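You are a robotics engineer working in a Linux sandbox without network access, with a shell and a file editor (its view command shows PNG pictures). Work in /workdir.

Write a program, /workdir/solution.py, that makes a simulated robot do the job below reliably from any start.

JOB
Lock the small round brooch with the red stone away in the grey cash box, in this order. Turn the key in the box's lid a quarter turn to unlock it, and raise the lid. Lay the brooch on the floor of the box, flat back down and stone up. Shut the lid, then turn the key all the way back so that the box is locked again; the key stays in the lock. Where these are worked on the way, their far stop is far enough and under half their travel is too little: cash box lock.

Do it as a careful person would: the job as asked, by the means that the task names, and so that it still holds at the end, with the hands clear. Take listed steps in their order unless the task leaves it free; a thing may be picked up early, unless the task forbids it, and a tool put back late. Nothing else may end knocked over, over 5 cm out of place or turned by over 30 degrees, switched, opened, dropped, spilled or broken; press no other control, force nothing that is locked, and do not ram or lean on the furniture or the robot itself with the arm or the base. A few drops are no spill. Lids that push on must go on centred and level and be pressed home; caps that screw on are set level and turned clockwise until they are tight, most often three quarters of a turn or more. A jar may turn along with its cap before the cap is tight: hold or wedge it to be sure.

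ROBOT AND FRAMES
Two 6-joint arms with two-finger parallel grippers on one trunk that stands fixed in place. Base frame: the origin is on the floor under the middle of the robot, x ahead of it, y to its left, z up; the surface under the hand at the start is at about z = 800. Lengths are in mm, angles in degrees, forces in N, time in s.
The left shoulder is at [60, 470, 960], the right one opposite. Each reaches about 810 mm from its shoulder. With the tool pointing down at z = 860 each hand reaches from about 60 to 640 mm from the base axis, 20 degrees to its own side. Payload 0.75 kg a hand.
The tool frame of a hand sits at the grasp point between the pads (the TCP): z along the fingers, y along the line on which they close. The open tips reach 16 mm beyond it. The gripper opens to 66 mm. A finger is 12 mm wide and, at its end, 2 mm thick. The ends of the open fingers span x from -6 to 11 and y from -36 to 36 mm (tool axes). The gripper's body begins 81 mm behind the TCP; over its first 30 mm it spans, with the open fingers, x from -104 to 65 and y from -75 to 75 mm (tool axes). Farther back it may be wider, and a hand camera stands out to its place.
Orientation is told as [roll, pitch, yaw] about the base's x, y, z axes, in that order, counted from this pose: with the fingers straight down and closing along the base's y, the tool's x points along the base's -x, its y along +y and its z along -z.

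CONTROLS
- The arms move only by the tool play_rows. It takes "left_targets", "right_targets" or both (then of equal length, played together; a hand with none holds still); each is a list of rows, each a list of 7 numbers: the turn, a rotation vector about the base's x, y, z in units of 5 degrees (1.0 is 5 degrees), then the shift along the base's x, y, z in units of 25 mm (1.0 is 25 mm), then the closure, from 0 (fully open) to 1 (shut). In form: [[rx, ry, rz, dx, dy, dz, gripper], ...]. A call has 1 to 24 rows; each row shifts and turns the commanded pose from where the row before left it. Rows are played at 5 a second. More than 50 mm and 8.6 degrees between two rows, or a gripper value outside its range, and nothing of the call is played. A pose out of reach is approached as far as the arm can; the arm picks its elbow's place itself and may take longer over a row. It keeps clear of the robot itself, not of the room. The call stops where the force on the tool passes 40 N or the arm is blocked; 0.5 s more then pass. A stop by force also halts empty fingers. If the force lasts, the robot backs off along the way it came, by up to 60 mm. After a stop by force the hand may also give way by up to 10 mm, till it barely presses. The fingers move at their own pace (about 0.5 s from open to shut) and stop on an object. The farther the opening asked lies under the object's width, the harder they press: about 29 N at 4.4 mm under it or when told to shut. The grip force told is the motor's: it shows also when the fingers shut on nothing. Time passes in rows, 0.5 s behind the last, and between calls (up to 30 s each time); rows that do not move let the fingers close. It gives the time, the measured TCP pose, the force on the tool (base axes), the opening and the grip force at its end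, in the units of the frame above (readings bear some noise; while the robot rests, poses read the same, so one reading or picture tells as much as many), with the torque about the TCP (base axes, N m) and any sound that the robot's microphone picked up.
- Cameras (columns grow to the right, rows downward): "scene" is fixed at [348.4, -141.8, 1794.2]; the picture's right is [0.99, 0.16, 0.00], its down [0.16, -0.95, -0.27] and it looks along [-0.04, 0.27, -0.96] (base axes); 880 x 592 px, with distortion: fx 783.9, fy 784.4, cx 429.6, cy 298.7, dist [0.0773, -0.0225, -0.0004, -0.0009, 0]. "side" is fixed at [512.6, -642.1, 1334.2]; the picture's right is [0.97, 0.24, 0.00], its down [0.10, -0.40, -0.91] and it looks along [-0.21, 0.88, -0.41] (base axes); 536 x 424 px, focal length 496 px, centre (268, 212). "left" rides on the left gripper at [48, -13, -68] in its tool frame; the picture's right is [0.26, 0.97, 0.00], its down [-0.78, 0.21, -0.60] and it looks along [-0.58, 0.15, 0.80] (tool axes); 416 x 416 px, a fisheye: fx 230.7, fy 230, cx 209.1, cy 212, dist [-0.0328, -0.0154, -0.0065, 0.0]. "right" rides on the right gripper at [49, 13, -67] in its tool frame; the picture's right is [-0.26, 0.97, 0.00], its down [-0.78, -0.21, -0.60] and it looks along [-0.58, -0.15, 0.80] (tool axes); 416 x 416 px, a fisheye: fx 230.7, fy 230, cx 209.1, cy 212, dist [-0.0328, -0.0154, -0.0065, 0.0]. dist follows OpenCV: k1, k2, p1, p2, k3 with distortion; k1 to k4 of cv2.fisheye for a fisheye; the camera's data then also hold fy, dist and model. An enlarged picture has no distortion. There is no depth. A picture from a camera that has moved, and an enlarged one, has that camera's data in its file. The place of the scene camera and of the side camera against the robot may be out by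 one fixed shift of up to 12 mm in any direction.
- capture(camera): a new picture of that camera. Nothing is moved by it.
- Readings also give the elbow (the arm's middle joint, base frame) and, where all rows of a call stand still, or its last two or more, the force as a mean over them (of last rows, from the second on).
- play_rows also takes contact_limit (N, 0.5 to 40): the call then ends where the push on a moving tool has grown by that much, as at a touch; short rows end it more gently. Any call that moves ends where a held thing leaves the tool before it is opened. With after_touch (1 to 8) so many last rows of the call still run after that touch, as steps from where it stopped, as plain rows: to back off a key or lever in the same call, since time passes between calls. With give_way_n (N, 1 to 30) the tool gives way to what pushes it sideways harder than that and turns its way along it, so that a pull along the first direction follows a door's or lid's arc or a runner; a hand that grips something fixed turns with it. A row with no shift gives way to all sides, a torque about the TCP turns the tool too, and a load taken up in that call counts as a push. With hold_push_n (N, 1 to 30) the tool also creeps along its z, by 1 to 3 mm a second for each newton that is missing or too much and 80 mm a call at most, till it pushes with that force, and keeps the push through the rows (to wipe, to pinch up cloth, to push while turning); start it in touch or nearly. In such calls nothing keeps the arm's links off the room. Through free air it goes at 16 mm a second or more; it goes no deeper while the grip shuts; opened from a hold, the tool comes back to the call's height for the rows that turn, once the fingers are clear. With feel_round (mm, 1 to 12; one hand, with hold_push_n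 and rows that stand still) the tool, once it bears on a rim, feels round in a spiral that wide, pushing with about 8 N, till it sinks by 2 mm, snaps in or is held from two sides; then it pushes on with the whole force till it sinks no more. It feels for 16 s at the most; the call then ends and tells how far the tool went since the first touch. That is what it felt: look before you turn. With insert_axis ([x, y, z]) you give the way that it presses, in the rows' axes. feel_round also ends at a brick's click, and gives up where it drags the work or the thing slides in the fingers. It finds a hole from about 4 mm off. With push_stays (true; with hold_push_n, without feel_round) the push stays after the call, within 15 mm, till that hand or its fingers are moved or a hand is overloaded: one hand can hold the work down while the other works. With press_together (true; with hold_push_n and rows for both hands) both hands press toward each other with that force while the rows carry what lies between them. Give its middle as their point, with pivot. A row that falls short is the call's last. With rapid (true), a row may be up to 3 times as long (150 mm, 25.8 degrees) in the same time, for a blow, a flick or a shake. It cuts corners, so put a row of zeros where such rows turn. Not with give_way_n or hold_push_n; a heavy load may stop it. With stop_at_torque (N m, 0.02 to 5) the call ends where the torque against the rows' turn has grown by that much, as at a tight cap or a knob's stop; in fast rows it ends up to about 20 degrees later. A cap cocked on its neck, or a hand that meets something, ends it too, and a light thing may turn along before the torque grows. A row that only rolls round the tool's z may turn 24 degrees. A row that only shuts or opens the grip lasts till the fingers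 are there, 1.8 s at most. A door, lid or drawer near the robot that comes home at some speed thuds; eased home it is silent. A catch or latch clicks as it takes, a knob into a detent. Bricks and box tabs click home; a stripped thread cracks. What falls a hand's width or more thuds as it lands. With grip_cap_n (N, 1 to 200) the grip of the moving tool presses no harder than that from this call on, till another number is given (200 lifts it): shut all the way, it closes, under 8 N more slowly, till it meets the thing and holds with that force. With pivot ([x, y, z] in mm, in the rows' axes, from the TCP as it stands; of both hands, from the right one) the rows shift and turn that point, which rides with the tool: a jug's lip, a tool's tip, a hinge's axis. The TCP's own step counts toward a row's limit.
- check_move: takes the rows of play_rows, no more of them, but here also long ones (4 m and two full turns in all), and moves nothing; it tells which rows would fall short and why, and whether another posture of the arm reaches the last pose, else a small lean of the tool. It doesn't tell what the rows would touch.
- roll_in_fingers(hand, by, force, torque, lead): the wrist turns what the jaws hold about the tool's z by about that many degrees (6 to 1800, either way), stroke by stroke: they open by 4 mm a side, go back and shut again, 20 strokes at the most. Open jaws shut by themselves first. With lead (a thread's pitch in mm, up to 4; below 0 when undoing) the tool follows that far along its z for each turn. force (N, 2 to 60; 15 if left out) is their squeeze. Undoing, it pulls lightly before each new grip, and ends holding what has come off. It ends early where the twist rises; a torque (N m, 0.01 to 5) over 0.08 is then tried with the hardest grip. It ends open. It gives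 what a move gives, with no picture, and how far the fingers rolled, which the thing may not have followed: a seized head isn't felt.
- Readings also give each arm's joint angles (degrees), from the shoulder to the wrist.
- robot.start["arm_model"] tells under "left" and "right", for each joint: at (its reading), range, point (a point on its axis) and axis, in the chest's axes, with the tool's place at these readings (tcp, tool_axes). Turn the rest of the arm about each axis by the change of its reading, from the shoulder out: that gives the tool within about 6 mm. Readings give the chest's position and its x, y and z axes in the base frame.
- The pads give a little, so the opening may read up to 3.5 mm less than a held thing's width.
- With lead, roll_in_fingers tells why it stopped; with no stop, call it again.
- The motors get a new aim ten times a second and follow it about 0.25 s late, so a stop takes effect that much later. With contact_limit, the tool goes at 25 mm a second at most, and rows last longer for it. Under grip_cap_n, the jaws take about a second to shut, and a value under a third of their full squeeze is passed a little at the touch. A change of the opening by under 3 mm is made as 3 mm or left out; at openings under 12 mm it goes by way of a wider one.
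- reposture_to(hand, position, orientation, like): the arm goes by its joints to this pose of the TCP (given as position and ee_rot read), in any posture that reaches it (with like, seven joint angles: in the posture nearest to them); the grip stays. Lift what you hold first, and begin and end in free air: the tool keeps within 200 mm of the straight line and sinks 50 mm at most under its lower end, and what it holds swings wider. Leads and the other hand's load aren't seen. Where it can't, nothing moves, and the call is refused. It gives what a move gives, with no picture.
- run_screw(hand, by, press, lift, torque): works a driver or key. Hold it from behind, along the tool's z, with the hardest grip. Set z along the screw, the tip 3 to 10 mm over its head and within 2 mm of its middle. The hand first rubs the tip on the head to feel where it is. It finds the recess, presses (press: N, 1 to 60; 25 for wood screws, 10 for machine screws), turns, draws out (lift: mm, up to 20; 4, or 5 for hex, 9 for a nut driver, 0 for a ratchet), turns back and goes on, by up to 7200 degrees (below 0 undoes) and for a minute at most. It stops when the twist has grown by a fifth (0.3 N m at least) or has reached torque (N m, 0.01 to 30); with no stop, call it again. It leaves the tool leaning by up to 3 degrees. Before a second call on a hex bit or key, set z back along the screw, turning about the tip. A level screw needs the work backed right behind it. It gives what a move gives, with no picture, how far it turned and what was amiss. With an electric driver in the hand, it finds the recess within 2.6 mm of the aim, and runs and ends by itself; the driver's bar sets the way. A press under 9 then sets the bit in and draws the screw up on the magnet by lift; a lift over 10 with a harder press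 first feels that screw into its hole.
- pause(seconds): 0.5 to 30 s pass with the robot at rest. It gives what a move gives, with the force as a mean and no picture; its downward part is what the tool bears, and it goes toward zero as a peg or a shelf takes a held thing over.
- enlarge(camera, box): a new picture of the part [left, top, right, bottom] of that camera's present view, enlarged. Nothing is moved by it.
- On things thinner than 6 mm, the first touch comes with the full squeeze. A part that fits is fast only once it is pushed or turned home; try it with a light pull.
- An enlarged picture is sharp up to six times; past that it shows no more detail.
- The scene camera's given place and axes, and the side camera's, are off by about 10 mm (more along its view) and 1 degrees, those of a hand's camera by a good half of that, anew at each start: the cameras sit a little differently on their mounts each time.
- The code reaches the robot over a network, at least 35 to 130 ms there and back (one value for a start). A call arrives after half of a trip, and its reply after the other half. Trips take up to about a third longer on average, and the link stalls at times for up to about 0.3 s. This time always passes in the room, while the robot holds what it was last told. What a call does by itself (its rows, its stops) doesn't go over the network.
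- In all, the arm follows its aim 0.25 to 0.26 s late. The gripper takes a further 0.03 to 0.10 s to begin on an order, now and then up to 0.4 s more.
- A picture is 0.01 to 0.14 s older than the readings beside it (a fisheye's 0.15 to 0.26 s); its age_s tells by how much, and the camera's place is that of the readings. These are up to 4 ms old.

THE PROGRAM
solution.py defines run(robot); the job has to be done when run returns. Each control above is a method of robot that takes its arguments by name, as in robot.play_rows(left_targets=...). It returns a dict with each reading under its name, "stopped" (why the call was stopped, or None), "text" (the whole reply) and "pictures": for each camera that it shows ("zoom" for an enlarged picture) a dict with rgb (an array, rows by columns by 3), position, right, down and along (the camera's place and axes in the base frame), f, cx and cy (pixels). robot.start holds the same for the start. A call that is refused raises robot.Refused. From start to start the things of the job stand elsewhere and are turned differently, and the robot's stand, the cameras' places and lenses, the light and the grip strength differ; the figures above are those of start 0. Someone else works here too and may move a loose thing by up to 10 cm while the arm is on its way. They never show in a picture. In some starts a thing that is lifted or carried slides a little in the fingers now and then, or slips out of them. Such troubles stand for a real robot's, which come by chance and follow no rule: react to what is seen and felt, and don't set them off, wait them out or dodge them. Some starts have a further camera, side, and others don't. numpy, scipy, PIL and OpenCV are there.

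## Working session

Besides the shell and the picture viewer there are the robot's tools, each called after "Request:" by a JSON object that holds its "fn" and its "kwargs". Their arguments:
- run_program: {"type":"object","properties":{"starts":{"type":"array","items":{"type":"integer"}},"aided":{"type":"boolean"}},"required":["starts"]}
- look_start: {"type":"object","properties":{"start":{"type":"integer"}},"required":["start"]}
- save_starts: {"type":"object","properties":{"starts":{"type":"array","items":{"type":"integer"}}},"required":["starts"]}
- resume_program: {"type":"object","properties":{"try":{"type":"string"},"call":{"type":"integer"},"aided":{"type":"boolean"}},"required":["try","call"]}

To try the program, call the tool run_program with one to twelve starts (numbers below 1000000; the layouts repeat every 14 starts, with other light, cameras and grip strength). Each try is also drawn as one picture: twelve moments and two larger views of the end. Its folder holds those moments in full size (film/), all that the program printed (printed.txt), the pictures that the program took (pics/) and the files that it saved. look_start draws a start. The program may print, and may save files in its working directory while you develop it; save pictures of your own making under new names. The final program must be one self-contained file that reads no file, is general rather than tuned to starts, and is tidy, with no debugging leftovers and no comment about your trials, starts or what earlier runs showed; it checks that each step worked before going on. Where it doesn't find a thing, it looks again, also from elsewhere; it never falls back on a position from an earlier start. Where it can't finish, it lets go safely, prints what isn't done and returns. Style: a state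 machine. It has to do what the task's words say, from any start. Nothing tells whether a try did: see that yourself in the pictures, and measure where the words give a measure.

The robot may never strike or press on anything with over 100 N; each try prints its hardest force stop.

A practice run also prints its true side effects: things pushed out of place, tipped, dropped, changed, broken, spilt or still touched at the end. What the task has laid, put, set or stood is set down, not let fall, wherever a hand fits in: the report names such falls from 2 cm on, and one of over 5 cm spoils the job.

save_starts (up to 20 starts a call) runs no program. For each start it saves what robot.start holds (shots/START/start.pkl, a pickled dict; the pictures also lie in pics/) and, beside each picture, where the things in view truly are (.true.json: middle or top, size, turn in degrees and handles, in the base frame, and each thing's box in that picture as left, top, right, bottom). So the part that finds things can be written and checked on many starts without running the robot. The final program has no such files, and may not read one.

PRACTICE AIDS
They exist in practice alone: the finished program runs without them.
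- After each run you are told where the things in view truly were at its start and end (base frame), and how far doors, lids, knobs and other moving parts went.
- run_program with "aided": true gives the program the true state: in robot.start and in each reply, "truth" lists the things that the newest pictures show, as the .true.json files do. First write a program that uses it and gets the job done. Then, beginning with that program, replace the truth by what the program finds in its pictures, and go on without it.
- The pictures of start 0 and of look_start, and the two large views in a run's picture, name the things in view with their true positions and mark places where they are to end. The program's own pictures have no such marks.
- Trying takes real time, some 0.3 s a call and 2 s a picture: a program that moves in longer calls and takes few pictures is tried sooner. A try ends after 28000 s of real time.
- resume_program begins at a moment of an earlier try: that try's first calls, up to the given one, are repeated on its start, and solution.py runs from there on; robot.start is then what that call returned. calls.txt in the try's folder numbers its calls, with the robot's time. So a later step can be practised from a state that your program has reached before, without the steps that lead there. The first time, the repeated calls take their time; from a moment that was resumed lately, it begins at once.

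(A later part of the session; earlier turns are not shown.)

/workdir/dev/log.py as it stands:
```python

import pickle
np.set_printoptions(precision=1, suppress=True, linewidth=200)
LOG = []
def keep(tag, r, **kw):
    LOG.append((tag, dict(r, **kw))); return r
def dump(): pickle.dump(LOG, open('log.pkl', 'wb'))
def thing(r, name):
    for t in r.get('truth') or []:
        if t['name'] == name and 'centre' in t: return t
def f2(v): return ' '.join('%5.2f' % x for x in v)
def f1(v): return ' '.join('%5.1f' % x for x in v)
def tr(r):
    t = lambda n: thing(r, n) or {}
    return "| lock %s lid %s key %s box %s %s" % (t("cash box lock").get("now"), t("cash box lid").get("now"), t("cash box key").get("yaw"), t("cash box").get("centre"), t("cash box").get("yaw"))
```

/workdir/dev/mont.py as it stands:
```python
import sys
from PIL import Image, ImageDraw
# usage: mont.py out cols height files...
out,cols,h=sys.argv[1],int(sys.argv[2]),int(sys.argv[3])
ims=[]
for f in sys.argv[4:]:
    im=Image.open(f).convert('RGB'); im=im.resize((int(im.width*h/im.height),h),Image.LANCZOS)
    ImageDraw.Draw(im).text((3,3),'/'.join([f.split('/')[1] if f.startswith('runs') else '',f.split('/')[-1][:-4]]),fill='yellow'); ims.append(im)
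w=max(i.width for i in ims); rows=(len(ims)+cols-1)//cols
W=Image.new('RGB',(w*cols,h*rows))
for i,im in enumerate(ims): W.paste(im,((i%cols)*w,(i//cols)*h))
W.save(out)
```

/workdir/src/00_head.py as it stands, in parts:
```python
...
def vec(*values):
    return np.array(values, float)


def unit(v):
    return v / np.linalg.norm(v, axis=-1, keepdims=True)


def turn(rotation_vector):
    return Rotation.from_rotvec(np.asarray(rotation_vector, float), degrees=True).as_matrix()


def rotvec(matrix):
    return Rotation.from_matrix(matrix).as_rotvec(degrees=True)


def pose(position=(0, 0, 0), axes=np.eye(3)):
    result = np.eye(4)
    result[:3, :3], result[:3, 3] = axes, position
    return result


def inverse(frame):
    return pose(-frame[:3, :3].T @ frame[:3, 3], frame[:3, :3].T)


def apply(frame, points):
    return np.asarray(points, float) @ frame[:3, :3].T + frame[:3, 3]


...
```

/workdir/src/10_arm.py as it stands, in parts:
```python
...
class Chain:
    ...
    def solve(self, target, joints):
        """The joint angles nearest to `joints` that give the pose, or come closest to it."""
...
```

Request:
{"fn": "run_program", "kwargs": {"starts": [10,1], "aided": true}}

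```text
start 10: the program ran to its end; ended at 77 s after 74 calls; force stops 0; side effects: none; picture: runs/010_start10/film.png
truly, at the start (base frame, mm): cash box lock middle [491.0, 20.0, 877.0], turned to 0.0 degrees (shut 0.0, open 90.0); cash box lid middle [544.0, 20.0, 878.0], turned to -0.0 degrees (shut 0.0, open 100.0); brooch middle [331.0, -62.0, 806.0], turned 84.0 degrees; cash box key middle [491.0, 20.0, 901.0], turned 90.0 degrees; moisture meter switch middle [446.0, 293.0, 833.0], slid to 0.0 (shut 0.0, open 22.0); stuffed envelope middle [446.0, -250.0, 812.0], turned -90.0 degrees; stuffed envelope middle [446.0, -250.0, 804.0], turned -90.0 degrees; moisture meter middle [465.0, 252.0, 812.0], turned -70.0 degrees; cash box middle [546.0, 20.0, 830.0], turned -90.0 degrees
truly, at the end (base frame, mm): cash box lock middle [491.0, 20.0, 877.0], turned to 0.0 degrees (shut 0.0, open 90.0); cash box lid middle [544.0, 20.0, 878.0], turned to -0.0 degrees (shut 0.0, open 100.0); brooch middle [331.0, -62.0, 806.0], turned 84.0 degrees; cash box key middle [491.0, 20.0, 901.0], turned 90.0 degrees; cash box middle [546.0, 20.0, 830.0], turned -90.0 degrees; stored box middle [726.0, 400.0, 950.0], turned 90.0 degrees; moisture meter middle [465.0, 252.0, 812.0], turned -70.0 degrees; stuffed envelope middle [446.0, -250.0, 812.0], turned -90.0 degrees; moisture meter switch middle [446.0, 293.0, 833.0], slid to 0.0 (shut 0.0, open 22.0); stored box middle [726.0, 400.0, 850.0], turned -90.0 degrees; stuffed envelope middle [446.0, -250.0, 804.0], turned -90.0 degrees; duster middle [697.0, -398.0, 801.0], its own corners [[792.0, -485.0, 801.0], [785.0, -308.0, 801.0], [608.0, -313.0, 801.0], [615.0, -490.0, 801.0]], 100%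 lying open
truly, parts that move: cash box lock turns from 0 (shut) to 90 (open) degrees: 0 at the start, 0 to 0 on the way, 0 at the end; cash box lid turns from 0 (shut) to 100 (open) degrees: -0 at the start, -0 to -0 on the way, -0 at the end; moisture meter switch slides from 0 (shut) to 22 (open) mm: 0 at the start, 0 to 0 on the way, 0 at the end
.1
tab 1 e   0.3   0.7  -0.8   0.3  -0.1  -0.2 lead --0.19 +-0.18 --0.54 --0.24 + 0.36 --0.03 F  -1.5   5.5   4.9  [] 
tab 2 e  -0.1   2.0  -2.3   0.1   0.3   0.3 lead + 0.17 0-0.23 --0.77 +-0.24 + 0.34 0-0.13 F  -2.5  12.3   4.2  [] 
tab 3 e  -0.5   0.0  -0.8   0.3   0.0  -0.0 lead + 0.09 0-0.35 --0.75 --0.30 0 0.22 - 0.18 F  -1.6   9.4   3.7  [] 
tab 0 e  -0.5  -0.9  -1.1   0.1   0.3  -0.1 lead --0.25 +-0.27 --0.58 --0.59 --0.25 + 0.28 F  -5.0   8.7   5.1  []  68.8  39.6  93.4 -91.2  62.9  39.9
tab 1 e   1.0   0.1   0.4  -0.0  -0.2  -0.1 lead --0.13 --2.64 +-0.10 --0.24 + 0.37 + 0.15 F   6.2 -14.4  -8.9  [] 
tab 2 e   0.3   0.0   1.1   0.0  -0.4   0.0 lead + 0.08 0-2.66 0-0.11 + 0.11 0 0.10 --0.01 F   5.9 -11.4  -8.7  [] 
tab 3 e  -0.6  -0.1   0.7  -0.4   0.3  -0.0 lead 0 0.06 0-2.39 0-0.24 +-0.15 - 0.02 --0.15 F   5.8 -15.1  -8.9  [] 
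x 0 e   0.0   1.9   0.4   0.2  -0.1   0.1 lead --0.09 --2.41 --0.94 + 0.03 + 0.27 --0.21 F   0.1  -0.9  -7.2  []  64.4  25.4  81.4 -53.2  60.1  -3.0
a45 0 e  -1.5   1.2  -0.1   0.1   0.2  -0.2 lead --0.08 + 0.10 --1.51 +-0.14 + 0.36 - 0.04 F -13.8  15.0  -3.1  []  49.6  32.1  65.4 -30.3  53.9 -38.8
a45 1 e   1.2  -0.8   0.4  -0.0  -0.2   0.1 lead 0-0.10 +-0.16 --1.07 --0.06 + 0.28 + 0.02 F -13.4  15.8  -3.7  [] 
a45 2 e   0.2   1.3  -4.9   0.5   0.2   0.1 lead 0-0.06 --2.71 +-0.40 + 0.12 - 0.02 --0.09 F  13.7 -16.7   0.0  [] 
a45 3 e   0.6  -0.3   1.8  -0.2  -0.1   0.2 lead 0-0.04 --2.75 --0.71 + 0.07 0-0.18 --0.20 F   4.0  -5.2  -5.6  [] 
a70 0 e  -0.5  -1.0  -0.4   0.4  -0.2  -0.2 lead --0.25 +-0.23 +-0.28 + 0.53 --0.05 --0.27 F   2.3  -1.3   7.4  []  29.8  28.9  71.7  27.7  34.6 -67.2
a70 1 e  -0.5  -0.4   0.4  -0.1   0.1  -0.1 lead --0.24 --2.73 +-0.23 + 0.27 --0.22 --0.16 F  15.8  -8.5  -1.4  [] 
a70 2 e   0.1   0.2   0.9  -0.0  -0.0   0.0 lead 0-0.22 0-2.68 0-0.16 --0.01 --0.30 +-0.07 F  16.2  -9.5  -0.6  [] 
a70 3 e   0.7   0.5   0.2  -0.0  -0.2  -0.1 lead 0-0.13 +-0.22 +-0.30 0-0.29 --0.12 - 0.29 F  -1.9  -0.1   3.8  [] 
a100 0 e  -0.6   1.1  -3.2   0.3   0.3   0.0 lead --0.18 +-0.19 --1.13 + 0.42 + 0.27 - 0.28 F -20.6   6.1   0.9  []  20.4  42.8  58.1  67.8  39.6 -79.5
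a100 1 e  -0.2   0.1  -1.3  -0.4   0.3   0.1 lead + 0.13 0-0.23 --1.45 +-0.33 0 0.31 0 0.64 F -11.4   4.8   1.0  [] 
a100 2 e   0.9  -0.3   2.4  -0.0  -0.5  -0.2 lead 0 0.16 0-0.33 --0.99 --0.09 0 0.20 + 0.27 F  -6.8   2.8   2.4  [] 
a100 3 e  -0.1   0.2  -2.5   0.2   0.0   0.1 lead 0 0.12 --2.77 +-0.60 --0.11 - 0.11 + 0.55 F  25.6  -7.8  -2.1  []

start 1: the program ran to its end; ended at 68 s after 68 calls; force stops 0; side effects: none; picture: runs/010_start1/film.png
truly, at the start (base frame, mm): cash box lock middle [495.0, -124.0, 877.0], turned to -0.0 degrees (shut 0.0, open 90.0); cash box lid middle [548.0, -124.0, 878.0], turned to -0.0 degrees (shut 0.0, open 100.0); brooch middle [413.0, -96.0, 806.0], turned 53.0 degrees; cash box key middle [495.0, -124.0, 901.0], turned 90.0 degrees; moisture meter switch middle [450.0, 149.0, 833.0], slid to 0.0 (shut 0.0, open 22.0); moisture meter middle [469.0, 108.0, 812.0], turned -70.0 degrees; cash box middle [550.0, -124.0, 830.0], turned -90.0 degrees; stuffed envelope middle [450.0, -394.0, 812.0], turned -90.0 degrees; stuffed envelope middle [450.0, -394.0, 804.0], turned -90.0 degrees
truly, at the end (base frame, mm): cash box lock middle [495.0, -124.0, 877.0], turned to -0.0 degrees (shut 0.0, open 90.0); cash box lid middle [548.0, -124.0, 878.0], turned to -0.0 degrees (shut 0.0, open 100.0); brooch middle [413.0, -96.0, 806.0], turned 53.0 degrees; cash box key middle [495.0, -124.0, 901.0], turned 90.0 degrees; cash box middle [550.0, -124.0, 830.0], turned -90.0 degrees; duster middle [747.0, -348.0, 801.0], its own corners [[842.0, -435.0, 801.0], [835.0, -258.0, 801.0], [658.0, -263.0, 801.0], [664.0, -440.0, 801.0]], 100% lying open; stuffed envelope middle [450.0, -394.0, 812.0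], turned -90.0 degrees; stuffed envelope middle [450.0, -394.0, 804.0], turned -90.0 degrees; moisture meter switch middle [450.0, 149.0, 833.0], slid to 0.0 (shut 0.0, open 22.0); moisture meter middle [469.0, 108.0, 812.0], turned -70.0 degrees; stored box middle [730.0, 256.0, 950.0], turned 90.0 degrees
truly, parts that move: cash box lock turns from 0 (shut) to 90 (open) degrees: -0 at the start, -0 to -0 on the way, -0 at the end; cash box lid turns from 0 (shut) to 100 (open) degrees: -0 at the start, -0 to -0 on the way, -0 at the end; moisture meter switch slides from 0 (shut) to 22 (open) mm: 0 at the start, 0 to 0 on the way, 0 at the end
.26 --0.09 - 0.09 0 0.15 F   1.6   0.9   4.4  [] 
x 0 e  -0.1  -0.1   3.3   0.3  -0.0  -0.4 lead + 0.21 --2.08 + 0.02 --0.36 + 0.03 --0.09 F   8.7  13.0  -0.7  []  57.9   8.8 105.0 -44.0  51.6  37.1
tab 0 e  -0.3   1.6  -1.7   0.1   0.2   0.2 lead + 0.14 +-0.35 + 0.18 --0.32 + 0.27 + 0.02 F   2.8   1.9   5.2  []  65.2  22.6 119.4 -99.0  61.2  50.6
tab 1 e  -1.2  -0.4  -1.4  -0.4   0.1   0.3 lead --0.20 --2.08 +-0.15 0-0.15 + 0.35 --0.02 F   4.7  12.2  -8.2  [] 
tab 2 e   0.1   0.4   0.3   0.4   0.2  -0.3 lead --0.22 0-2.06 --0.72 +-0.12 + 0.42 + 0.01 F  -0.4  -1.3  -8.8  [] 
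tab 0 e   1.0  -0.2   2.5   0.2  -0.3   0.1 lead --0.07 +-0.07 --0.81 - 0.05 - 0.06 +-0.13 F  -6.6 -10.0   5.8  []  62.1  27.9 117.6 -103.9  60.5  55.1
tab 1 e   0.1   0.2  -0.5  -0.1   0.0  -0.1 lead + 0.10 +-0.22 --0.66 +-0.27 0-0.03 - 0.11 F  -4.0  -9.7   4.8  [] 
x 0 e  -0.7  -0.7  -1.4  -0.2  -0.1  -0.1 lead --0.19 --2.13 --0.94 + 0.10 + 0.30 --0.32 F   1.3   0.2  -9.0  []  57.3  10.0 105.4 -58.1  49.8   1.0
a45 0 e  -0.7   0.5  -1.9  -0.3   0.1   0.3 lead --0.27 +-0.36 --1.02 + 0.10 + 0.29 --0.04 F -13.8  -9.7  -3.0  []  40.5  18.3  88.1 -29.3  41.8 -43.5
a45 1 e   0.1  -0.2  -1.4  -0.1   0.2  -0.0 lead --0.24 --2.28 --0.98 0-0.01 0 0.20 +-0.01 F   4.6   4.9  -5.0  [] 
a45 2 e   0.4   0.0   0.6  -0.0   0.2  -0.1 lead 0-0.20 --2.39 0-0.61 --0.27 --0.33 + 0.28 F  -1.3   0.0  -7.8  [] 
a45 3 e   0.5   0.2   1.0   0.2  -0.1  -0.0 lead 0-0.13 --2.35 +-0.06 --0.44 --0.24 + 0.36 F  13.4  13.9   1.2  [] 
a70 0 e   1.3  -0.5   0.7  -0.1  -0.2   0.0 lead --0.15 +-0.48 --0.67 + 0.18 + 0.19 - 0.02 F -16.0  -3.9  -2.1  []  17.8  21.4  83.8  42.1  37.4 -87.9
a70 1 e   0.6  -0.3  -0.5   0.1  -0.0   0.1 lead + 0.22 --2.48 +-0.01 +-0.22 --0.28 + 0.76 F  17.1   3.3  -1.0  [] 
a70 2 e   0.2  -0.8  -1.6   0.1   0.1  -0.1 lead + 0.35 --2.56 0-0.25 --0.91 0-0.14 + 1.19 F  20.0   3.8  -0.8  [] 
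a70 3 e  -1.1   0.1  -1.1   0.0   0.4  -0.4 lead + 0.22 --2.43 --0.98 --0.34 + 0.39 + 0.42 F   2.4   0.2  -7.8  [] 
a100 0 e   0.0  -0.6  -0.7  -0.5  -0.2   0.5 lead --0.05 +-0.67 --0.60 + 0.35 +-0.04 + 0.55 F -20.1  -2.0  -0.3  []   9.4  37.7  67.0  72.9  48.7 -90.7
a100 1 e  -0.1  -0.4  -3.3   0.1   0.4  -0.2 lead + 0.24 --2.57 +-0.34 + 0.07 --0.15 + 0.67 F  23.0   1.5  -1.9  [] 
a100 2 e  -0.4  -0.2  -2.9  -0.2   0.4   0.1 lead 0 0.25 --2.73 --0.64 - 0.03 +-0.12 + 0.38 F  -1.8  -0.4  -7.6  [] 
a100 3 e  -0.3  -0.2  -2.1  -0.3   0.4   0.1 lead 0 0.25 --2.85 0-0.58 + 0.55 --0.27 --0.41 F   2.5  -0.6  -5.7  []
```

```bash
cd /workdir && cat >> dev/log.py <<'E'
_out = open('dbg.txt', 'w')
def dbg(*a):
    print(*a, file=_out, flush=True)
E
sed -i 's/print(/dbg(/' dev/e8.py; cat src/00_head.py src/10_arm.py dev/log.py dev/e8.py > solution.py
```

```text
(no output)
```

Request:
{"fn": "run_program", "kwargs": {"starts": [2,4,6,11], "aided": true}}

```text
start 2: the program ran to its end; ended at 76 s after 73 calls; force stops 0; side effects: none; picture: runs/011_start2/film.png
truly, at the start (base frame, mm): cash box lock middle [495.0, 72.0, 877.0], turned to -0.0 degrees (shut 0.0, open 90.0); cash box lid middle [548.0, 72.0, 878.0], turned to -0.0 degrees (shut 0.0, open 100.0); brooch middle [388.0, 10.0, 806.0], turned -134.0 degrees; cash box key middle [495.0, 72.0, 901.0], turned 90.0 degrees; stuffed envelope middle [450.0, -198.0, 812.0], turned -90.0 degrees; stuffed envelope middle [450.0, -198.0, 804.0], turned -90.0 degrees; moisture meter switch middle [450.0, 345.0, 833.0], slid to 0.0 (shut 0.0, open 22.0); moisture meter middle [469.0, 304.0, 812.0], turned -70.0 degrees; cash box middle [550.0, 72.0, 830.0], turned -90.0 degrees
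truly, at the end (base frame, mm): cash box lock middle [495.0, 72.0, 877.0], turned to -0.0 degrees (shut 0.0, open 90.0); cash box lid middle [548.0, 72.0, 878.0], turned to -0.0 degrees (shut 0.0, open 100.0); brooch middle [412.0, 86.0, 806.0], turned -140.0 degrees; cash box key middle [495.0, 72.0, 901.0], turned 90.0 degrees; cash box middle [550.0, 72.0, 830.0], turned -90.0 degrees; stored box middle [730.0, 452.0, 950.0], turned 90.0 degrees; moisture meter middle [469.0, 304.0, 812.0], turned -70.0 degrees; stored box middle [730.0, 452.0, 850.0], turned -90.0 degrees; moisture meter switch middle [450.0, 345.0, 833.0], slid to 0.0 (shut 0.0, open 22.0); stuffed envelope middle [450.0, -198.0, 812.0], turned -90.0 degrees; stuffed envelope middle [450.0, -198.0, 804.0], turned -90.0 degrees
truly, parts that move: cash box lock turns from 0 (shut) to 90 (open) degrees: -0 at the start, -0 to -0 on the way, -0 at the end; cash box lid turns from 0 (shut) to 100 (open) degrees: -0 at the start, -0 to -0 on the way, -0 at the end; moisture meter switch slides from 0 (shut) to 22 (open) mm: 0 at the start, 0 to 0 on the way, 0 at the end

start 4: the program ran to its end; ended at 70 s after 71 calls; force stops 0; side effects: none; picture: runs/011_start4/film.png
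truly, at the start (base frame, mm): cash box lock middle [445.0, -140.0, 877.0], turned to 0.0 degrees (shut 0.0, open 90.0); cash box lid middle [498.0, -140.0, 878.0], turned to -0.0 degrees (shut 0.0, open 100.0); brooch middle [337.0, -248.0, 806.0], turned -143.0 degrees; cash box key middle [445.0, -140.0, 901.0], turned 90.0 degrees; stuffed envelope middle [400.0, -410.0, 812.0], turned -90.0 degrees; stuffed envelope middle [400.0, -410.0, 804.0], turned -90.0 degrees; stored box middle [680.0, 240.0, 950.0], turned 90.0 degrees; cash box middle [500.0, -140.0, 830.0], turned -90.0 degrees
truly, at the end (base frame, mm): cash box lock middle [445.0, -140.0, 877.0], turned to 0.0 degrees (shut 0.0, open 90.0); cash box lid middle [498.0, -140.0, 878.0], turned to -0.0 degrees (shut 0.0, open 100.0); brooch middle [337.0, -248.0, 806.0], turned -143.0 degrees; cash box key middle [445.0, -140.0, 901.0], turned 90.0 degrees; cash box middle [500.0, -140.0, 830.0], turned -90.0 degrees; duster middle [697.0, -448.0, 801.0], its own corners [[792.0, -535.0, 801.0], [785.0, -358.0, 801.0], [608.0, -363.0, 801.0], [614.0, -540.0, 801.0]], 100% lying open; stuffed envelope middle [400.0, -410.0, 812.0], turned -90.0 degrees; stuffed envelope middle [400.0, -410.0, 804.0], turned -90.0 degrees; moisture meter switch middle [400.0, 133.0, 833.0], slid to 0.0 (shut 0.0, open 22.0); stored box middle [680.0, 240.0, 950.0], turned 90.0 degrees; moisture meter middle [419.0, 92.0, 812.0], turned -70.0 degrees; stored box middle [680.0, 240.0, 850.0], turned -90.0 degrees
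truly, parts that move: cash box lock turns from 0 (shut) to 90 (open) degrees: 0 at the start, 0 to 0 on the way, 0 at the end; cash box lid turns from 0 (shut) to 100 (open) degrees: -0 at the start, -0 to -0 on the way, -0 at the end; moisture meter switch slides from 0 (shut) to 22 (open) mm: 0 at the start, 0 to 0 on the way, 0 at the end

start 6: the program ran to its end; ended at 70 s after 74 calls; force stops 0; side effects: none; picture: runs/011_start6/film.png
truly, at the start (base frame, mm): cash box lock middle [445.0, 105.0, 877.0], turned to -0.0 degrees (shut 0.0, open 90.0); cash box lid middle [498.0, 105.0, 878.0], turned to -0.0 degrees (shut 0.0, open 100.0); brooch middle [362.0, 140.0, 806.0], turned -38.0 degrees; cash box key middle [445.0, 105.0, 901.0], turned 90.0 degrees; moisture meter switch middle [400.0, 378.0, 833.0], slid to 0.0 (shut 0.0, open 22.0); moisture meter middle [419.0, 337.0, 812.0], turned -70.0 degrees; cash box middle [500.0, 105.0, 830.0], turned -90.0 degrees
truly, at the end (base frame, mm): cash box lock middle [445.0, 105.0, 877.0], turned to -0.0 degrees (shut 0.0, open 90.0); cash box lid middle [498.0, 105.0, 878.0], turned to -0.0 degrees (shut 0.0, open 100.0); brooch middle [362.0, 140.0, 806.0], turned -38.0 degrees; cash box key middle [445.0, 105.0, 901.0], turned 90.0 degrees; cash box middle [500.0, 105.0, 830.0], turned -90.0 degrees; stored box middle [680.0, 485.0, 950.0], turned 90.0 degrees; moisture meter middle [419.0, 337.0, 812.0], turned -70.0 degrees; stored box middle [680.0, 485.0, 850.0], turned -90.0 degrees; moisture meter switch middle [400.0, 378.0, 833.0], slid to 0.0 (shut 0.0, open 22.0); stuffed envelope middle [400.0, -165.0, 812.0], turned -90.0 degrees; stuffed envelope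 middle [400.0, -165.0, 804.0], turned -90.0 degrees
truly, parts that move: cash box lock turns from 0 (shut) to 90 (open) degrees: -0 at the start, -0 to -0 on the way, -0 at the end; cash box lid turns from 0 (shut) to 100 (open) degrees: -0 at the start, -0 to -0 on the way, -0 at the end; moisture meter switch slides from 0 (shut) to 22 (open) mm: 0 at the start, 0 to 0 on the way, 0 at the end

start 11: the program ran to its end; ended at 71 s after 72 calls; force stops 0; side effects: none; picture: runs/011_start11/film.png
truly, at the start (base frame, mm): cash box lock middle [477.0, -30.0, 877.0], turned to 0.0 degrees (shut 0.0, open 90.0); cash box lid middle [530.0, -30.0, 878.0], turned to -0.0 degrees (shut 0.0, open 100.0); brooch middle [322.0, -35.0, 806.0], turned -95.0 degrees; cash box key middle [477.0, -30.0, 901.0], turned 90.0 degrees; stuffed envelope middle [432.0, -300.0, 812.0], turned -90.0 degrees; moisture meter switch middle [432.0, 243.0, 833.0], slid to 0.0 (shut 0.0, open 22.0); stuffed envelope middle [432.0, -300.0, 804.0], turned -90.0 degrees; moisture meter middle [451.0, 202.0, 812.0], turned -70.0 degrees; cash box middle [532.0, -30.0, 830.0], turned -90.0 degrees
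truly, at the end (base frame, mm): cash box lock middle [477.0, -30.0, 877.0], turned to 0.0 degrees (shut 0.0, open 90.0); cash box lid middle [530.0, -30.0, 878.0], turned to -0.0 degrees (shut 0.0, open 100.0); brooch middle [322.0, -35.0, 806.0], turned -95.0 degrees; cash box key middle [477.0, -30.0, 901.0], turned 90.0 degrees; cash box middle [532.0, -30.0, 830.0], turned -90.0 degrees; moisture meter switch middle [432.0, 243.0, 833.0], slid to 0.0 (shut 0.0, open 22.0); stuffed envelope middle [432.0, -300.0, 812.0], turned -90.0 degrees; stuffed envelope middle [432.0, -300.0, 804.0], turned -90.0 degrees; moisture meter middle [451.0, 202.0, 812.0], turned -70.0 degrees; duster middle [697.0, -448.0, 801.0], its own corners [[792.0, -535.0, 801.0], [785.0, -358.0, 801.0], [608.0, -363.0, 801.0], [614.0, -540.0, 801.0]], 100% lying open; stored box middle [712.0, 350.0, 950.0], turned 90.0 degrees; stored box middle [712.0, 350.0, 850.0], turned -90.0 degrees
truly, parts that move: cash box lock turns from 0 (shut) to 90 (open) degrees: 0 at the start, 0 to 0 on the way, 0 at the end; cash box lid turns from 0 (shut) to 100 (open) degrees: -0 at the start, -0 to -0 on the way, -0 at the end; moisture meter switch slides from 0 (shut) to 22 (open) mm: 0 at the start, 0 to 0 on the way, 0 at the end
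```

```bash
cd /workdir; ls runs; python3 dev/mont.py dev/m.png 6 300 $(ls runs/010_start10/pics/*.png | tail -n +5 | grep -v scene)
```

```text
002_start0
003_start0
004_start0
005_start0
006_start0
007_start0
008_start0
009_start0
010_start1
010_start10
011_start11
011_start2
011_start4
011_start6
```

View /workdir/dev/m.png

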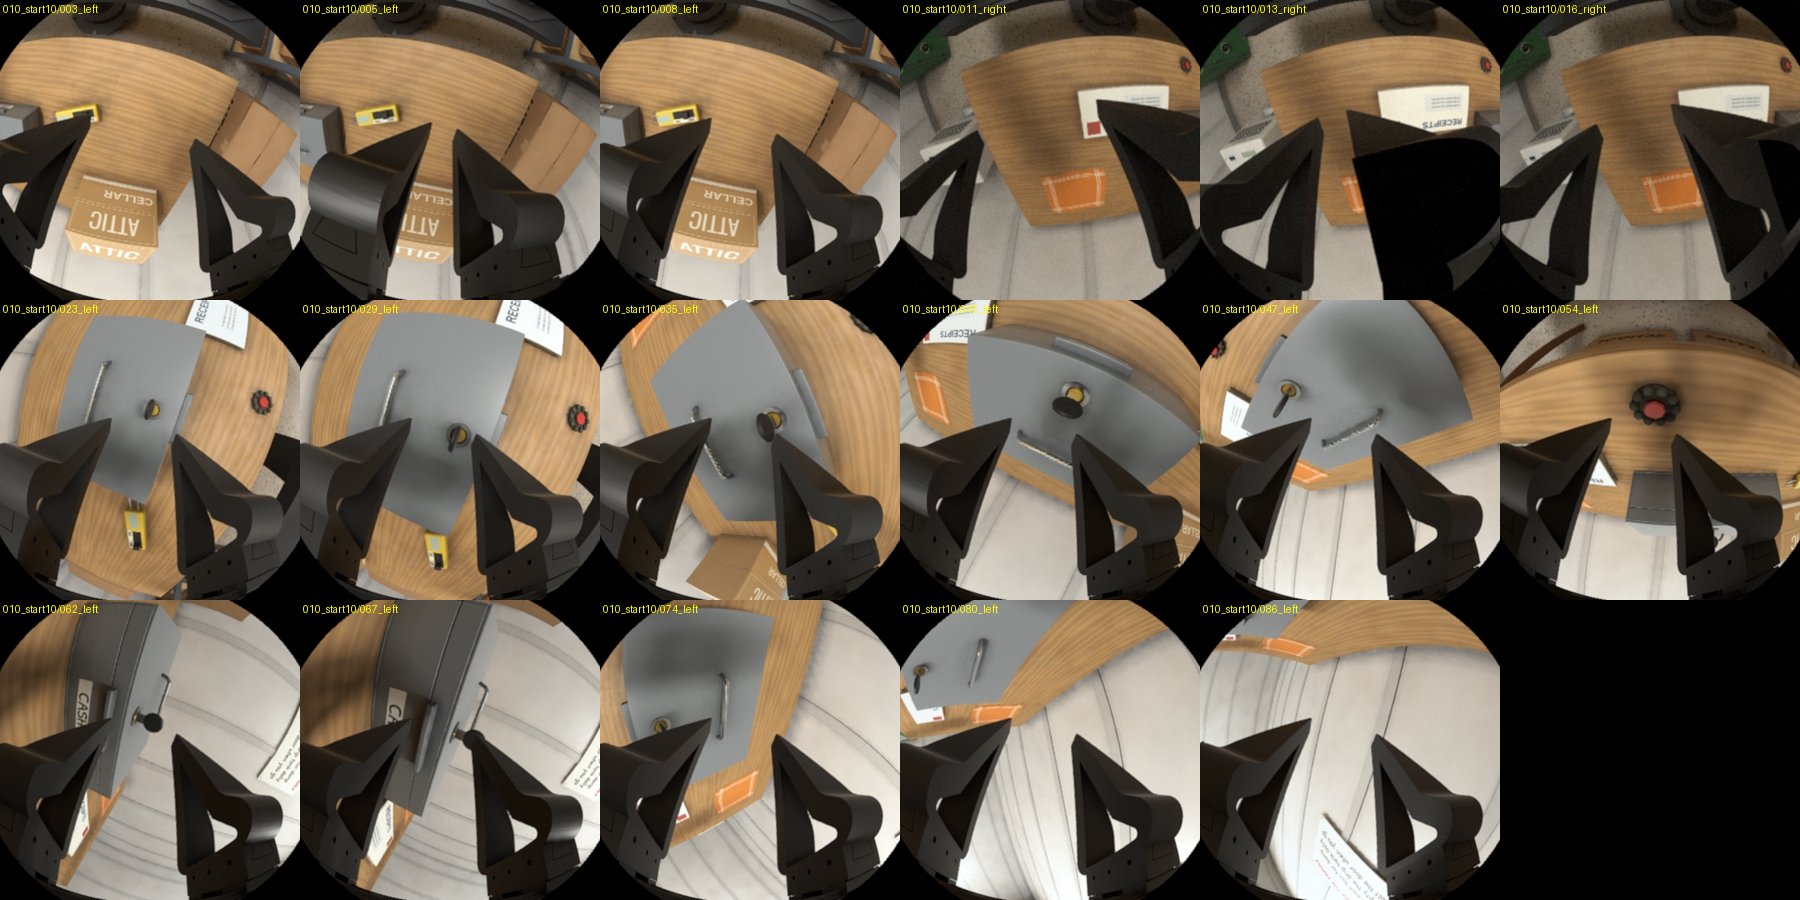

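```bash
cd /workdir && cat > src/20_camera.py <<'E'

# ---------------------------------------------------------------- pictures

class Picture:
    """A camera's picture with its lens. `frame` is the camera's pose as the robot tells it."""

    def __init__(self, data):
        self.rgb = np.asarray(data["rgb"], np.float32)
        self.frame = pose(data["position"], turn(rotvec(np.array([data["right"], data["down"], data["along"]]).T)))
        self.focal = vec(data["f"], data.get("fy", data["f"]))
        self.centre = vec(data["cx"], data["cy"]) - 0.5
        self.fisheye = data.get("model") == "fisheye"
        self.dist = np.array(data.get("dist", np.zeros(5)), float)
        self.size = vec(*self.rgb.shape[1::-1])
        logs = np.log(cv2.GaussianBlur(self.rgb, (0, 0), 0.8) + 8)
        self.light = logs.mean(axis=2)
        self.warmth = logs[..., 0] - logs[..., 2]
        self.redness = logs[..., 0] - logs[..., 1]

    def project(self, points):
        """Pixels of points given in the camera's axes; NaN where the lens can't show them."""
        points = np.asarray(points, float)
        across = np.maximum(np.linalg.norm(points[..., :2], axis=-1), 1e-9)
        angle = np.arctan2(across, points[..., 2])
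        k = self.dist
        if self.fisheye:
            radius = angle * np.polyval([k[3], k[2], k[1], k[0], 1], angle ** 2)
        else:
            radius = np.tan(angle) * np.polyval([k[4], k[1], k[0], 1], np.tan(angle) ** 2)
        radius = np.where(angle < (1.2 if self.fisheye else 1.0), radius, np.nan)
        return self.centre + self.focal * points[..., :2] * (radius / across)[..., None]

    def rays(self, pixels):
        """Unit directions of pixels in the camera's axes."""
        flat = ((np.asarray(pixels, float) - self.centre) / self.focal).reshape(-1, 1, 2)
        undistort = cv2.fisheye.undistortPoints if self.fisheye else cv2.undistortPoints
        flat = undistort(flat, np.eye(3), self.dist).reshape(np.shape(pixels))
        return unit(np.concatenate([flat, np.ones_like(flat[..., :1])], axis=-1))

    def shows(self, pixels, margin=2):
        inside = ((pixels >= margin) & (pixels <= self.size - 1 - margin)).all(axis=-1)
        if self.fisheye:
            inside &= np.linalg.norm(pixels - self.centre, axis=-1) < 0.96 * self.focal[0] - margin
        return inside


def sample(image, pixels):
    flat = np.nan_to_num(pixels, nan=-9).astype(np.float32).reshape(-1, pixels.shape[-2], 2)
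    values = cv2.remap(image, flat, None, cv2.INTER_LINEAR, borderMode=cv2.BORDER_REPLICATE)
    return values.reshape(pixels.shape[:-1] + image.shape[2:])

E
cat > dev/off.py <<'E'
import glob, pickle, sys, time
for f in sorted(glob.glob('/workdir/src/[0-4]*.py')): exec(open(f).read())
np.set_printoptions(precision=1, suppress=True, linewidth=200)
def f2(v): return ' '.join('%5.2f' % x for x in v)
def f1(v): return ' '.join('%5.1f' % x for x in v)
def thing(r, name):
    for t in r.get('truth') or []:
        if t['name'] == name and 'centre' in t: return t
def load(run): return pickle.load(open(f'/workdir/runs/{run}/log.pkl','rb'))
def pic(r): return Picture(list(r['pictures'].values())[0])
def tile(ims, cols, out='/workdir/dev/m.png'):
    ims=list(ims)
    while len(ims)%cols: ims.append(np.zeros_like(ims[0]))
    cv2.imwrite(out, np.vstack([np.hstack(ims[i:i+cols]) for i in range(0,len(ims),cols)])[...,::-1])
def big(P,k=2,gamma=1):
    return cv2.resize((255*(P.rgb/255)**gamma).astype(np.uint8),None,fx=k,fy=k,interpolation=cv2.INTER_CUBIC)
def dots(im,px,col,k=2,r=1):
    for p in np.reshape(px,(-1,2)):
        if np.isfinite(p).all(): cv2.circle(im,(int(((p[0]+.5)*k-.5)*16),int(((p[1]+.5)*k-.5)*16)),int(r*16),col,-1,cv2.LINE_AA,4)
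E
cat > dev/t2.py <<'E'
exec(open('dev/off.py').read())
ims=[]
L=load('010_start10')
for tag,r in [L[-2],L[1]]:
    P=pic(r); im=big(P,2,0.55)
    for v in range(0,416,50):
        cv2.putText(im,str(v),(v*2,12),0,0.4,(255,255,0)); cv2.putText(im,str(v),(0,v*2),0,0.4,(255,255,0))
        for u in range(0,416,50): dots(im,vec(u,v),(0,255,0))
    ims.append(im); print(r['opening'], (inverse(r['read'])@P.frame)[:3,3])
tile(ims,2)
E
python3 dev/t2.py
```

```text
40.0 [ 47.5 -11.7 -69.3]
15.0 [ 47.5 -11.1 -68.5]
```

View /workdir/dev/m.png

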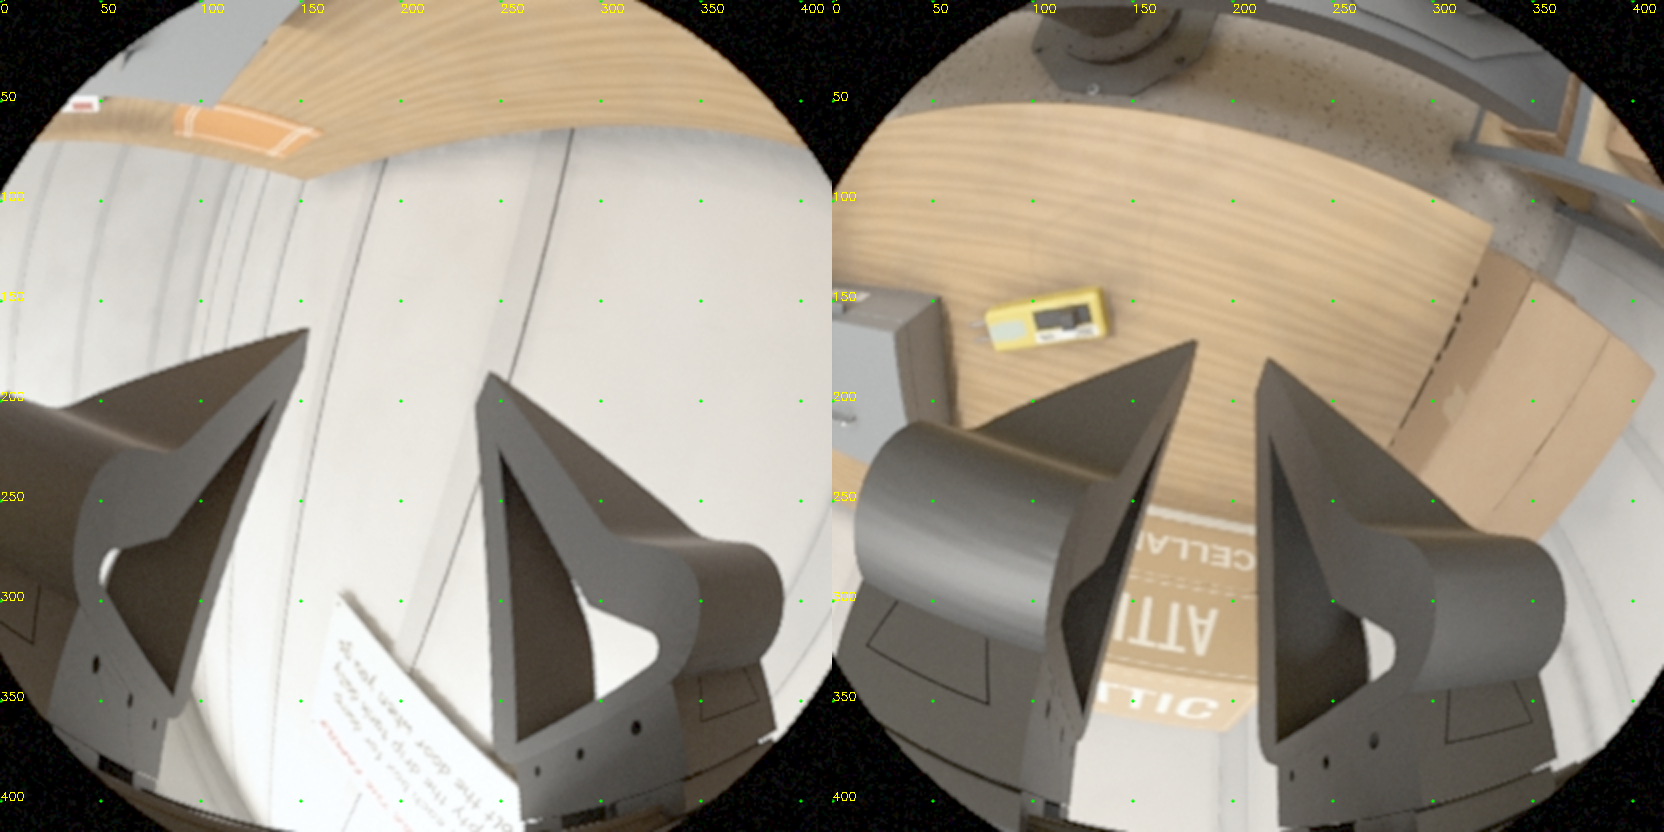

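```bash
cd /workdir && cat > src/22_edges.py <<'E'

def strokes(start, end, spacing):
    """Short pieces (n, 2, 3) along a straight edge: a point, and one a little further on."""
    start, end = np.asarray(start, float), np.asarray(end, float)
    count = max(2, round(np.linalg.norm(end - start) / spacing))
    points = start + np.outer((np.arange(count) + 0.5) / count, end - start)
    return np.stack([points, points + 0.3 * unit(end - start)], axis=1)


def ring_strokes(frame, radius, count):
    """The same along a circle about the z of `frame`."""
    angles = np.linspace(0, 2 * np.pi, count, endpoint=False)[:, None] + [0, 0.02]
    return apply(frame, radius * np.stack([np.cos(angles), np.sin(angles), 0 * angles], axis=-1))


def stroke_pixels(picture, pieces):
    """Where pieces of edge lie in the picture, and their normals there."""
    ends = picture.project(pieces)
    along = unit(ends[..., 1, :] - ends[..., 0, :] + 1e-9)
    return ends[..., 0, :], along[..., ::-1] * [1, -1]


def edge_strength(picture, pixels, normals, offsets):
    """How sharply light and colour change across each piece, at these offsets from it."""
    spots = pixels[:, None] + offsets[:, None] * normals[:, None]
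    along = normals[:, None, ::-1] * [1, -1]
    before, after = (sum(sample(picture.rgb, spots + side * normals[:, None] + slide * along)
                         for slide in (-1.5, 0, 1.5)) / 3 for side in (-1.2, 1.2))
    mean, change = (before + after) / 2, after - before
    light = change.mean(axis=2) / (mean.mean(axis=2) + 15)
    colour = (change - light[..., None] * mean) / (mean.mean(axis=2, keepdims=True) + 15)
    return np.hypot(light, 2 * (colour[..., 0] - colour[..., 2]))


def match_edges(picture, pixels, normals, reach):
    """For each piece, the offset of the likeliest edge within `reach` pixels, and its strength."""
    offsets = np.arange(-reach - 1, reach + 1.01, 0.5)
    strength = edge_strength(picture, pixels, normals, offsets)
    before, middle, after = strength[:, :-2], strength[:, 1:-1], strength[:, 2:]
    peaks = np.where((middle >= before) & (middle > after), middle, 0)
    best = np.argmax(np.minimum(peaks, 0.35) * np.exp(-(offsets[1:-1] / reach) ** 2), axis=1)
    at = np.arange(len(pixels)), best
    fine = 0.25 * (after[at] - before[at]) / (2 * middle[at] - before[at] - after[at] + 1e-6)
    return offsets[1:-1][best] + np.clip(fine, -0.5, 0.5), peaks[at]


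def fit_edges(picture, place, state, spread, reaches, hidden=None):
    """Adjust `state` until the edge pieces `place(state)` lie on edges of the picture.

    `spread` is how far each number of the state is expected to lie from zero.
    Returns the state, and for each piece whether it is in view and whether it lies on an edge.
    """
    state = np.array(state, float)
    for reach in reaches:
        pixels, normals = stroke_pixels(picture, place(state))
        seen = picture.shows(pixels, 4) & np.isfinite(normals).all(axis=1)
        if hidden is not None:
            seen &= sample(hidden, pixels) == 0
        if seen.sum() < 4:
            return state, seen, np.zeros_like(seen)
        pixels, normals = pixels[seen], normals[seen]
        offsets, strength = match_edges(picture, pixels, normals, reach)
        slopes = np.nan_to_num([((picture.project(place(state + 0.01 * step)[seen, 0]) - pixels) * normals).sum(axis=1)
                                for step in np.eye(len(state))]).T / 0.01
        trust = np.clip((strength - 0.04) / 0.12, 0, 1)
        step = np.zeros(len(state))
        for tolerance in np.geomspace(reach, max(reach / 6, 0.7), 6):
            weights = trust / (1 + ((offsets - slopes @ step) / tolerance) ** 2) ** 2 / (1 + tolerance) ** 2
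            step = np.linalg.solve(slopes.T * weights @ slopes + np.diag(spread ** -2.0),
                                   slopes.T @ (weights * offsets) - state / spread ** 2)
        state += step
    found = seen.copy()
    found[seen] = (np.abs(offsets - slopes @ step) < 1.2) & (strength > 0.07)
    return state, seen, found

E
cat > dev/t3.py <<'E'
exec(open('dev/off.py').read())
from scipy.optimize import least_squares
def finger_strokes(o, g):
    out=[]
    for s in (-1,1):
        P=lambda x,t,z: vec(x,s*(o/2+t),z)
        pts=[(P(g[0],g[1],-20),P(6,g[4],16),3),(P(5,0,16),P(-5,0,16),1.5),(P(g[5],0,15),P(g[2],g[3],-20),3),(P(g[2],g[3],-20),P(g[6],g[7],-45),3)]
        for a,b,sp in pts: out.append(strokes(*((a,b) if s<0 else (b,a)),sp))
    return np.concatenate(out)
g=vec(15,18,-6,0,2,-6,-6,0)
def coarse(P,M,S):
    grid=np.stack(np.meshgrid(np.arange(-9,9.1,1.),np.arange(-9,9.1,1.),np.arange(-16,16.1,2)),-1).reshape(-1,3)
    C=apply(inverse(M),S); _,n=stroke_pixels(P,C)
    px=P.project(C[None,:,0]-grid[:,None])
    sc=np.clip(sample(P.light,px+2.5*n)-sample(P.light,px-2.5*n),-0.3,0.7).mean(1)
    return grid[np.argmax(sc)],sc.max()
sets=[]
for run in ['010_start10','010_start1','011_start2','011_start4','011_start6','011_start11']:
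    L=load(run)
    for side in ('left','right'):
        rs=[r for t,r in L if r.get('side')==side and t in('cal','a100','a70')]
        sets.append([run+side,inverse(rs[0]['read'])@pic(rs[0]).frame,[(pic(r),r['opening']) for r in rs],None])
sp=vec(4,4,7,.5,.5,.5)
mount=lambda M,x: M@pose(x[:3],turn(x[3:]))
for it in range(5):
    obs=[]
    for k,st in enumerate(sets):
        n,M,ps,x=st
        if x is None or it<2:
            t,sc=coarse(ps[2][0],M,finger_strokes(ps[2][1],g)); x=np.r_[t,0,0,0]; st[3]=x
        for P,o in ps:
            px,nn=stroke_pixels(P,apply(inverse(mount(M,x)),finger_strokes(o,g)))
            ok=P.shows(px,4); off,s=match_edges(P,np.nan_to_num(px),np.nan_to_num(nn),[14,8,5,3,2][it])
            obs.append((k,P,o,px+off[:,None]*nn,nn,ok&(s>.2)))
    def res(v):
        g=v[:8]; X=v[8:].reshape(-1,6); out=[(X/sp).ravel()*1.5,(g-g0)/20]
        for k,P,o,px,nn,ok in obs:
            out.append(np.nan_to_num(((P.project(apply(inverse(mount(sets[k][1],X[k])),finger_strokes(o,g)[:,0]))-px)*nn).sum(1)[ok]))
        return np.concatenate(out)
    g0=g.copy()
    _s=strokes
    cnt=[]
    def strokes_fixed(a,b,sp):
        n={3:12,1.5:6}[sp]; pts=a+np.outer((np.arange(n)+.5)/n,b-a); return np.stack([pts,pts+.3*unit(b-a)],1)
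    if it==0 and strokes.__name__!='strokes_fixed':
        strokes=strokes_fixed; continue
    r=least_squares(res,np.r_[g,np.ravel([s[3] for s in sets])],loss='soft_l1',f_scale=.7,max_nfev=8)
    g=r.x[:8]
    for k,s in enumerate(sets): s[3]=r.x[8+6*k:14+6*k]
    print(f2(g),np.median(np.abs(r.fun)),np.percentile(np.abs(r.fun),90))
for s in sets: print(s[0],f2(s[3]),'|',f1(s[1][:3,3]),'|',f1(mount(s[1],s[3])[:3,3]))
ims=[]
for k,P,o,px,nn,ok in obs[:8]:
    im=big(P,2); dots(im,P.project(apply(inverse(mount(sets[k][1],sets[k][3])),finger_strokes(o,g)[:,0])),(0,255,0)); ims.append(im[220:700,100:740])
tile([ims[i] for i in (0,1,5)],3)
E
time python3 dev/t3.py
```

```text
13.73 17.00 -13.30  2.38  1.33 -4.42 -8.36  1.48 0.6288098797775379 3.850636863887017
13.78 17.37 -16.44  3.55  2.01 -3.67 -9.14  2.10 0.29217556728095007 1.82642019698141
13.40 17.84 -17.35  3.92  2.29 -3.47 -14.88  3.48 0.21491949240685873 0.8909421875630493
13.26 18.21 -17.29  3.97  2.16 -3.58 -22.04  5.23 0.1603606471244203 0.5437517658068294
010_start10left  3.30 -1.19 -3.54 -0.32  0.38 -0.36 |  47.5 -11.1 -68.5 |  51.3  -8.7 -70.6
010_start10right  7.85  3.59 11.23 -0.01  0.19 -0.25 |  46.8  12.4 -67.2 |  35.6  17.6 -60.4
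010_start1left  0.43 -0.56 -2.31  0.41  0.03 -0.01 |  48.6 -12.1 -68.6 |  50.5 -12.2 -70.1
010_start1right -2.08 -2.80 -19.63  0.54  0.25 -0.10 |  43.1  12.0 -61.5 |  57.2  13.6 -75.5
011_start2left -0.94  5.25 -10.04  0.02  0.37 -0.22 |  48.6 -13.6 -68.4 |  50.1 -14.9 -79.6
011_start2right -2.27  4.75 16.93  0.08 -0.25  0.04 |  47.9  12.9 -67.3 |  35.0   7.2 -56.5
011_start4left  1.56  1.93 -1.86  0.22 -0.25 -0.26 |  46.4 -12.8 -68.4 |  46.4 -11.2 -71.1
011_start4right -0.35 -1.50  4.36  0.22  0.43  0.71 |  47.3  12.0 -67.2 |  46.0  11.3 -62.9
011_start6left  0.42  0.17 -3.53 -0.11 -0.32 -0.28 |  46.4 -12.3 -68.6 |  48.4 -12.4 -71.6
011_start6right -3.63  2.58  1.36  0.14 -0.08 -0.06 |  47.7  12.1 -67.2 |  45.8   7.9 -67.6
011_start11left -0.36  0.33  5.25 -0.14  0.62  0.17 |  46.3 -12.7 -68.6 |  42.9 -12.2 -64.6
011_start11right  1.62  1.47  6.98 -0.60  0.02  0.12 |  47.6  11.7 -67.2 |  42.0  11.9 -62.5
real	0m21.867s
user	0m24.529s
sys	0m0.336s
```

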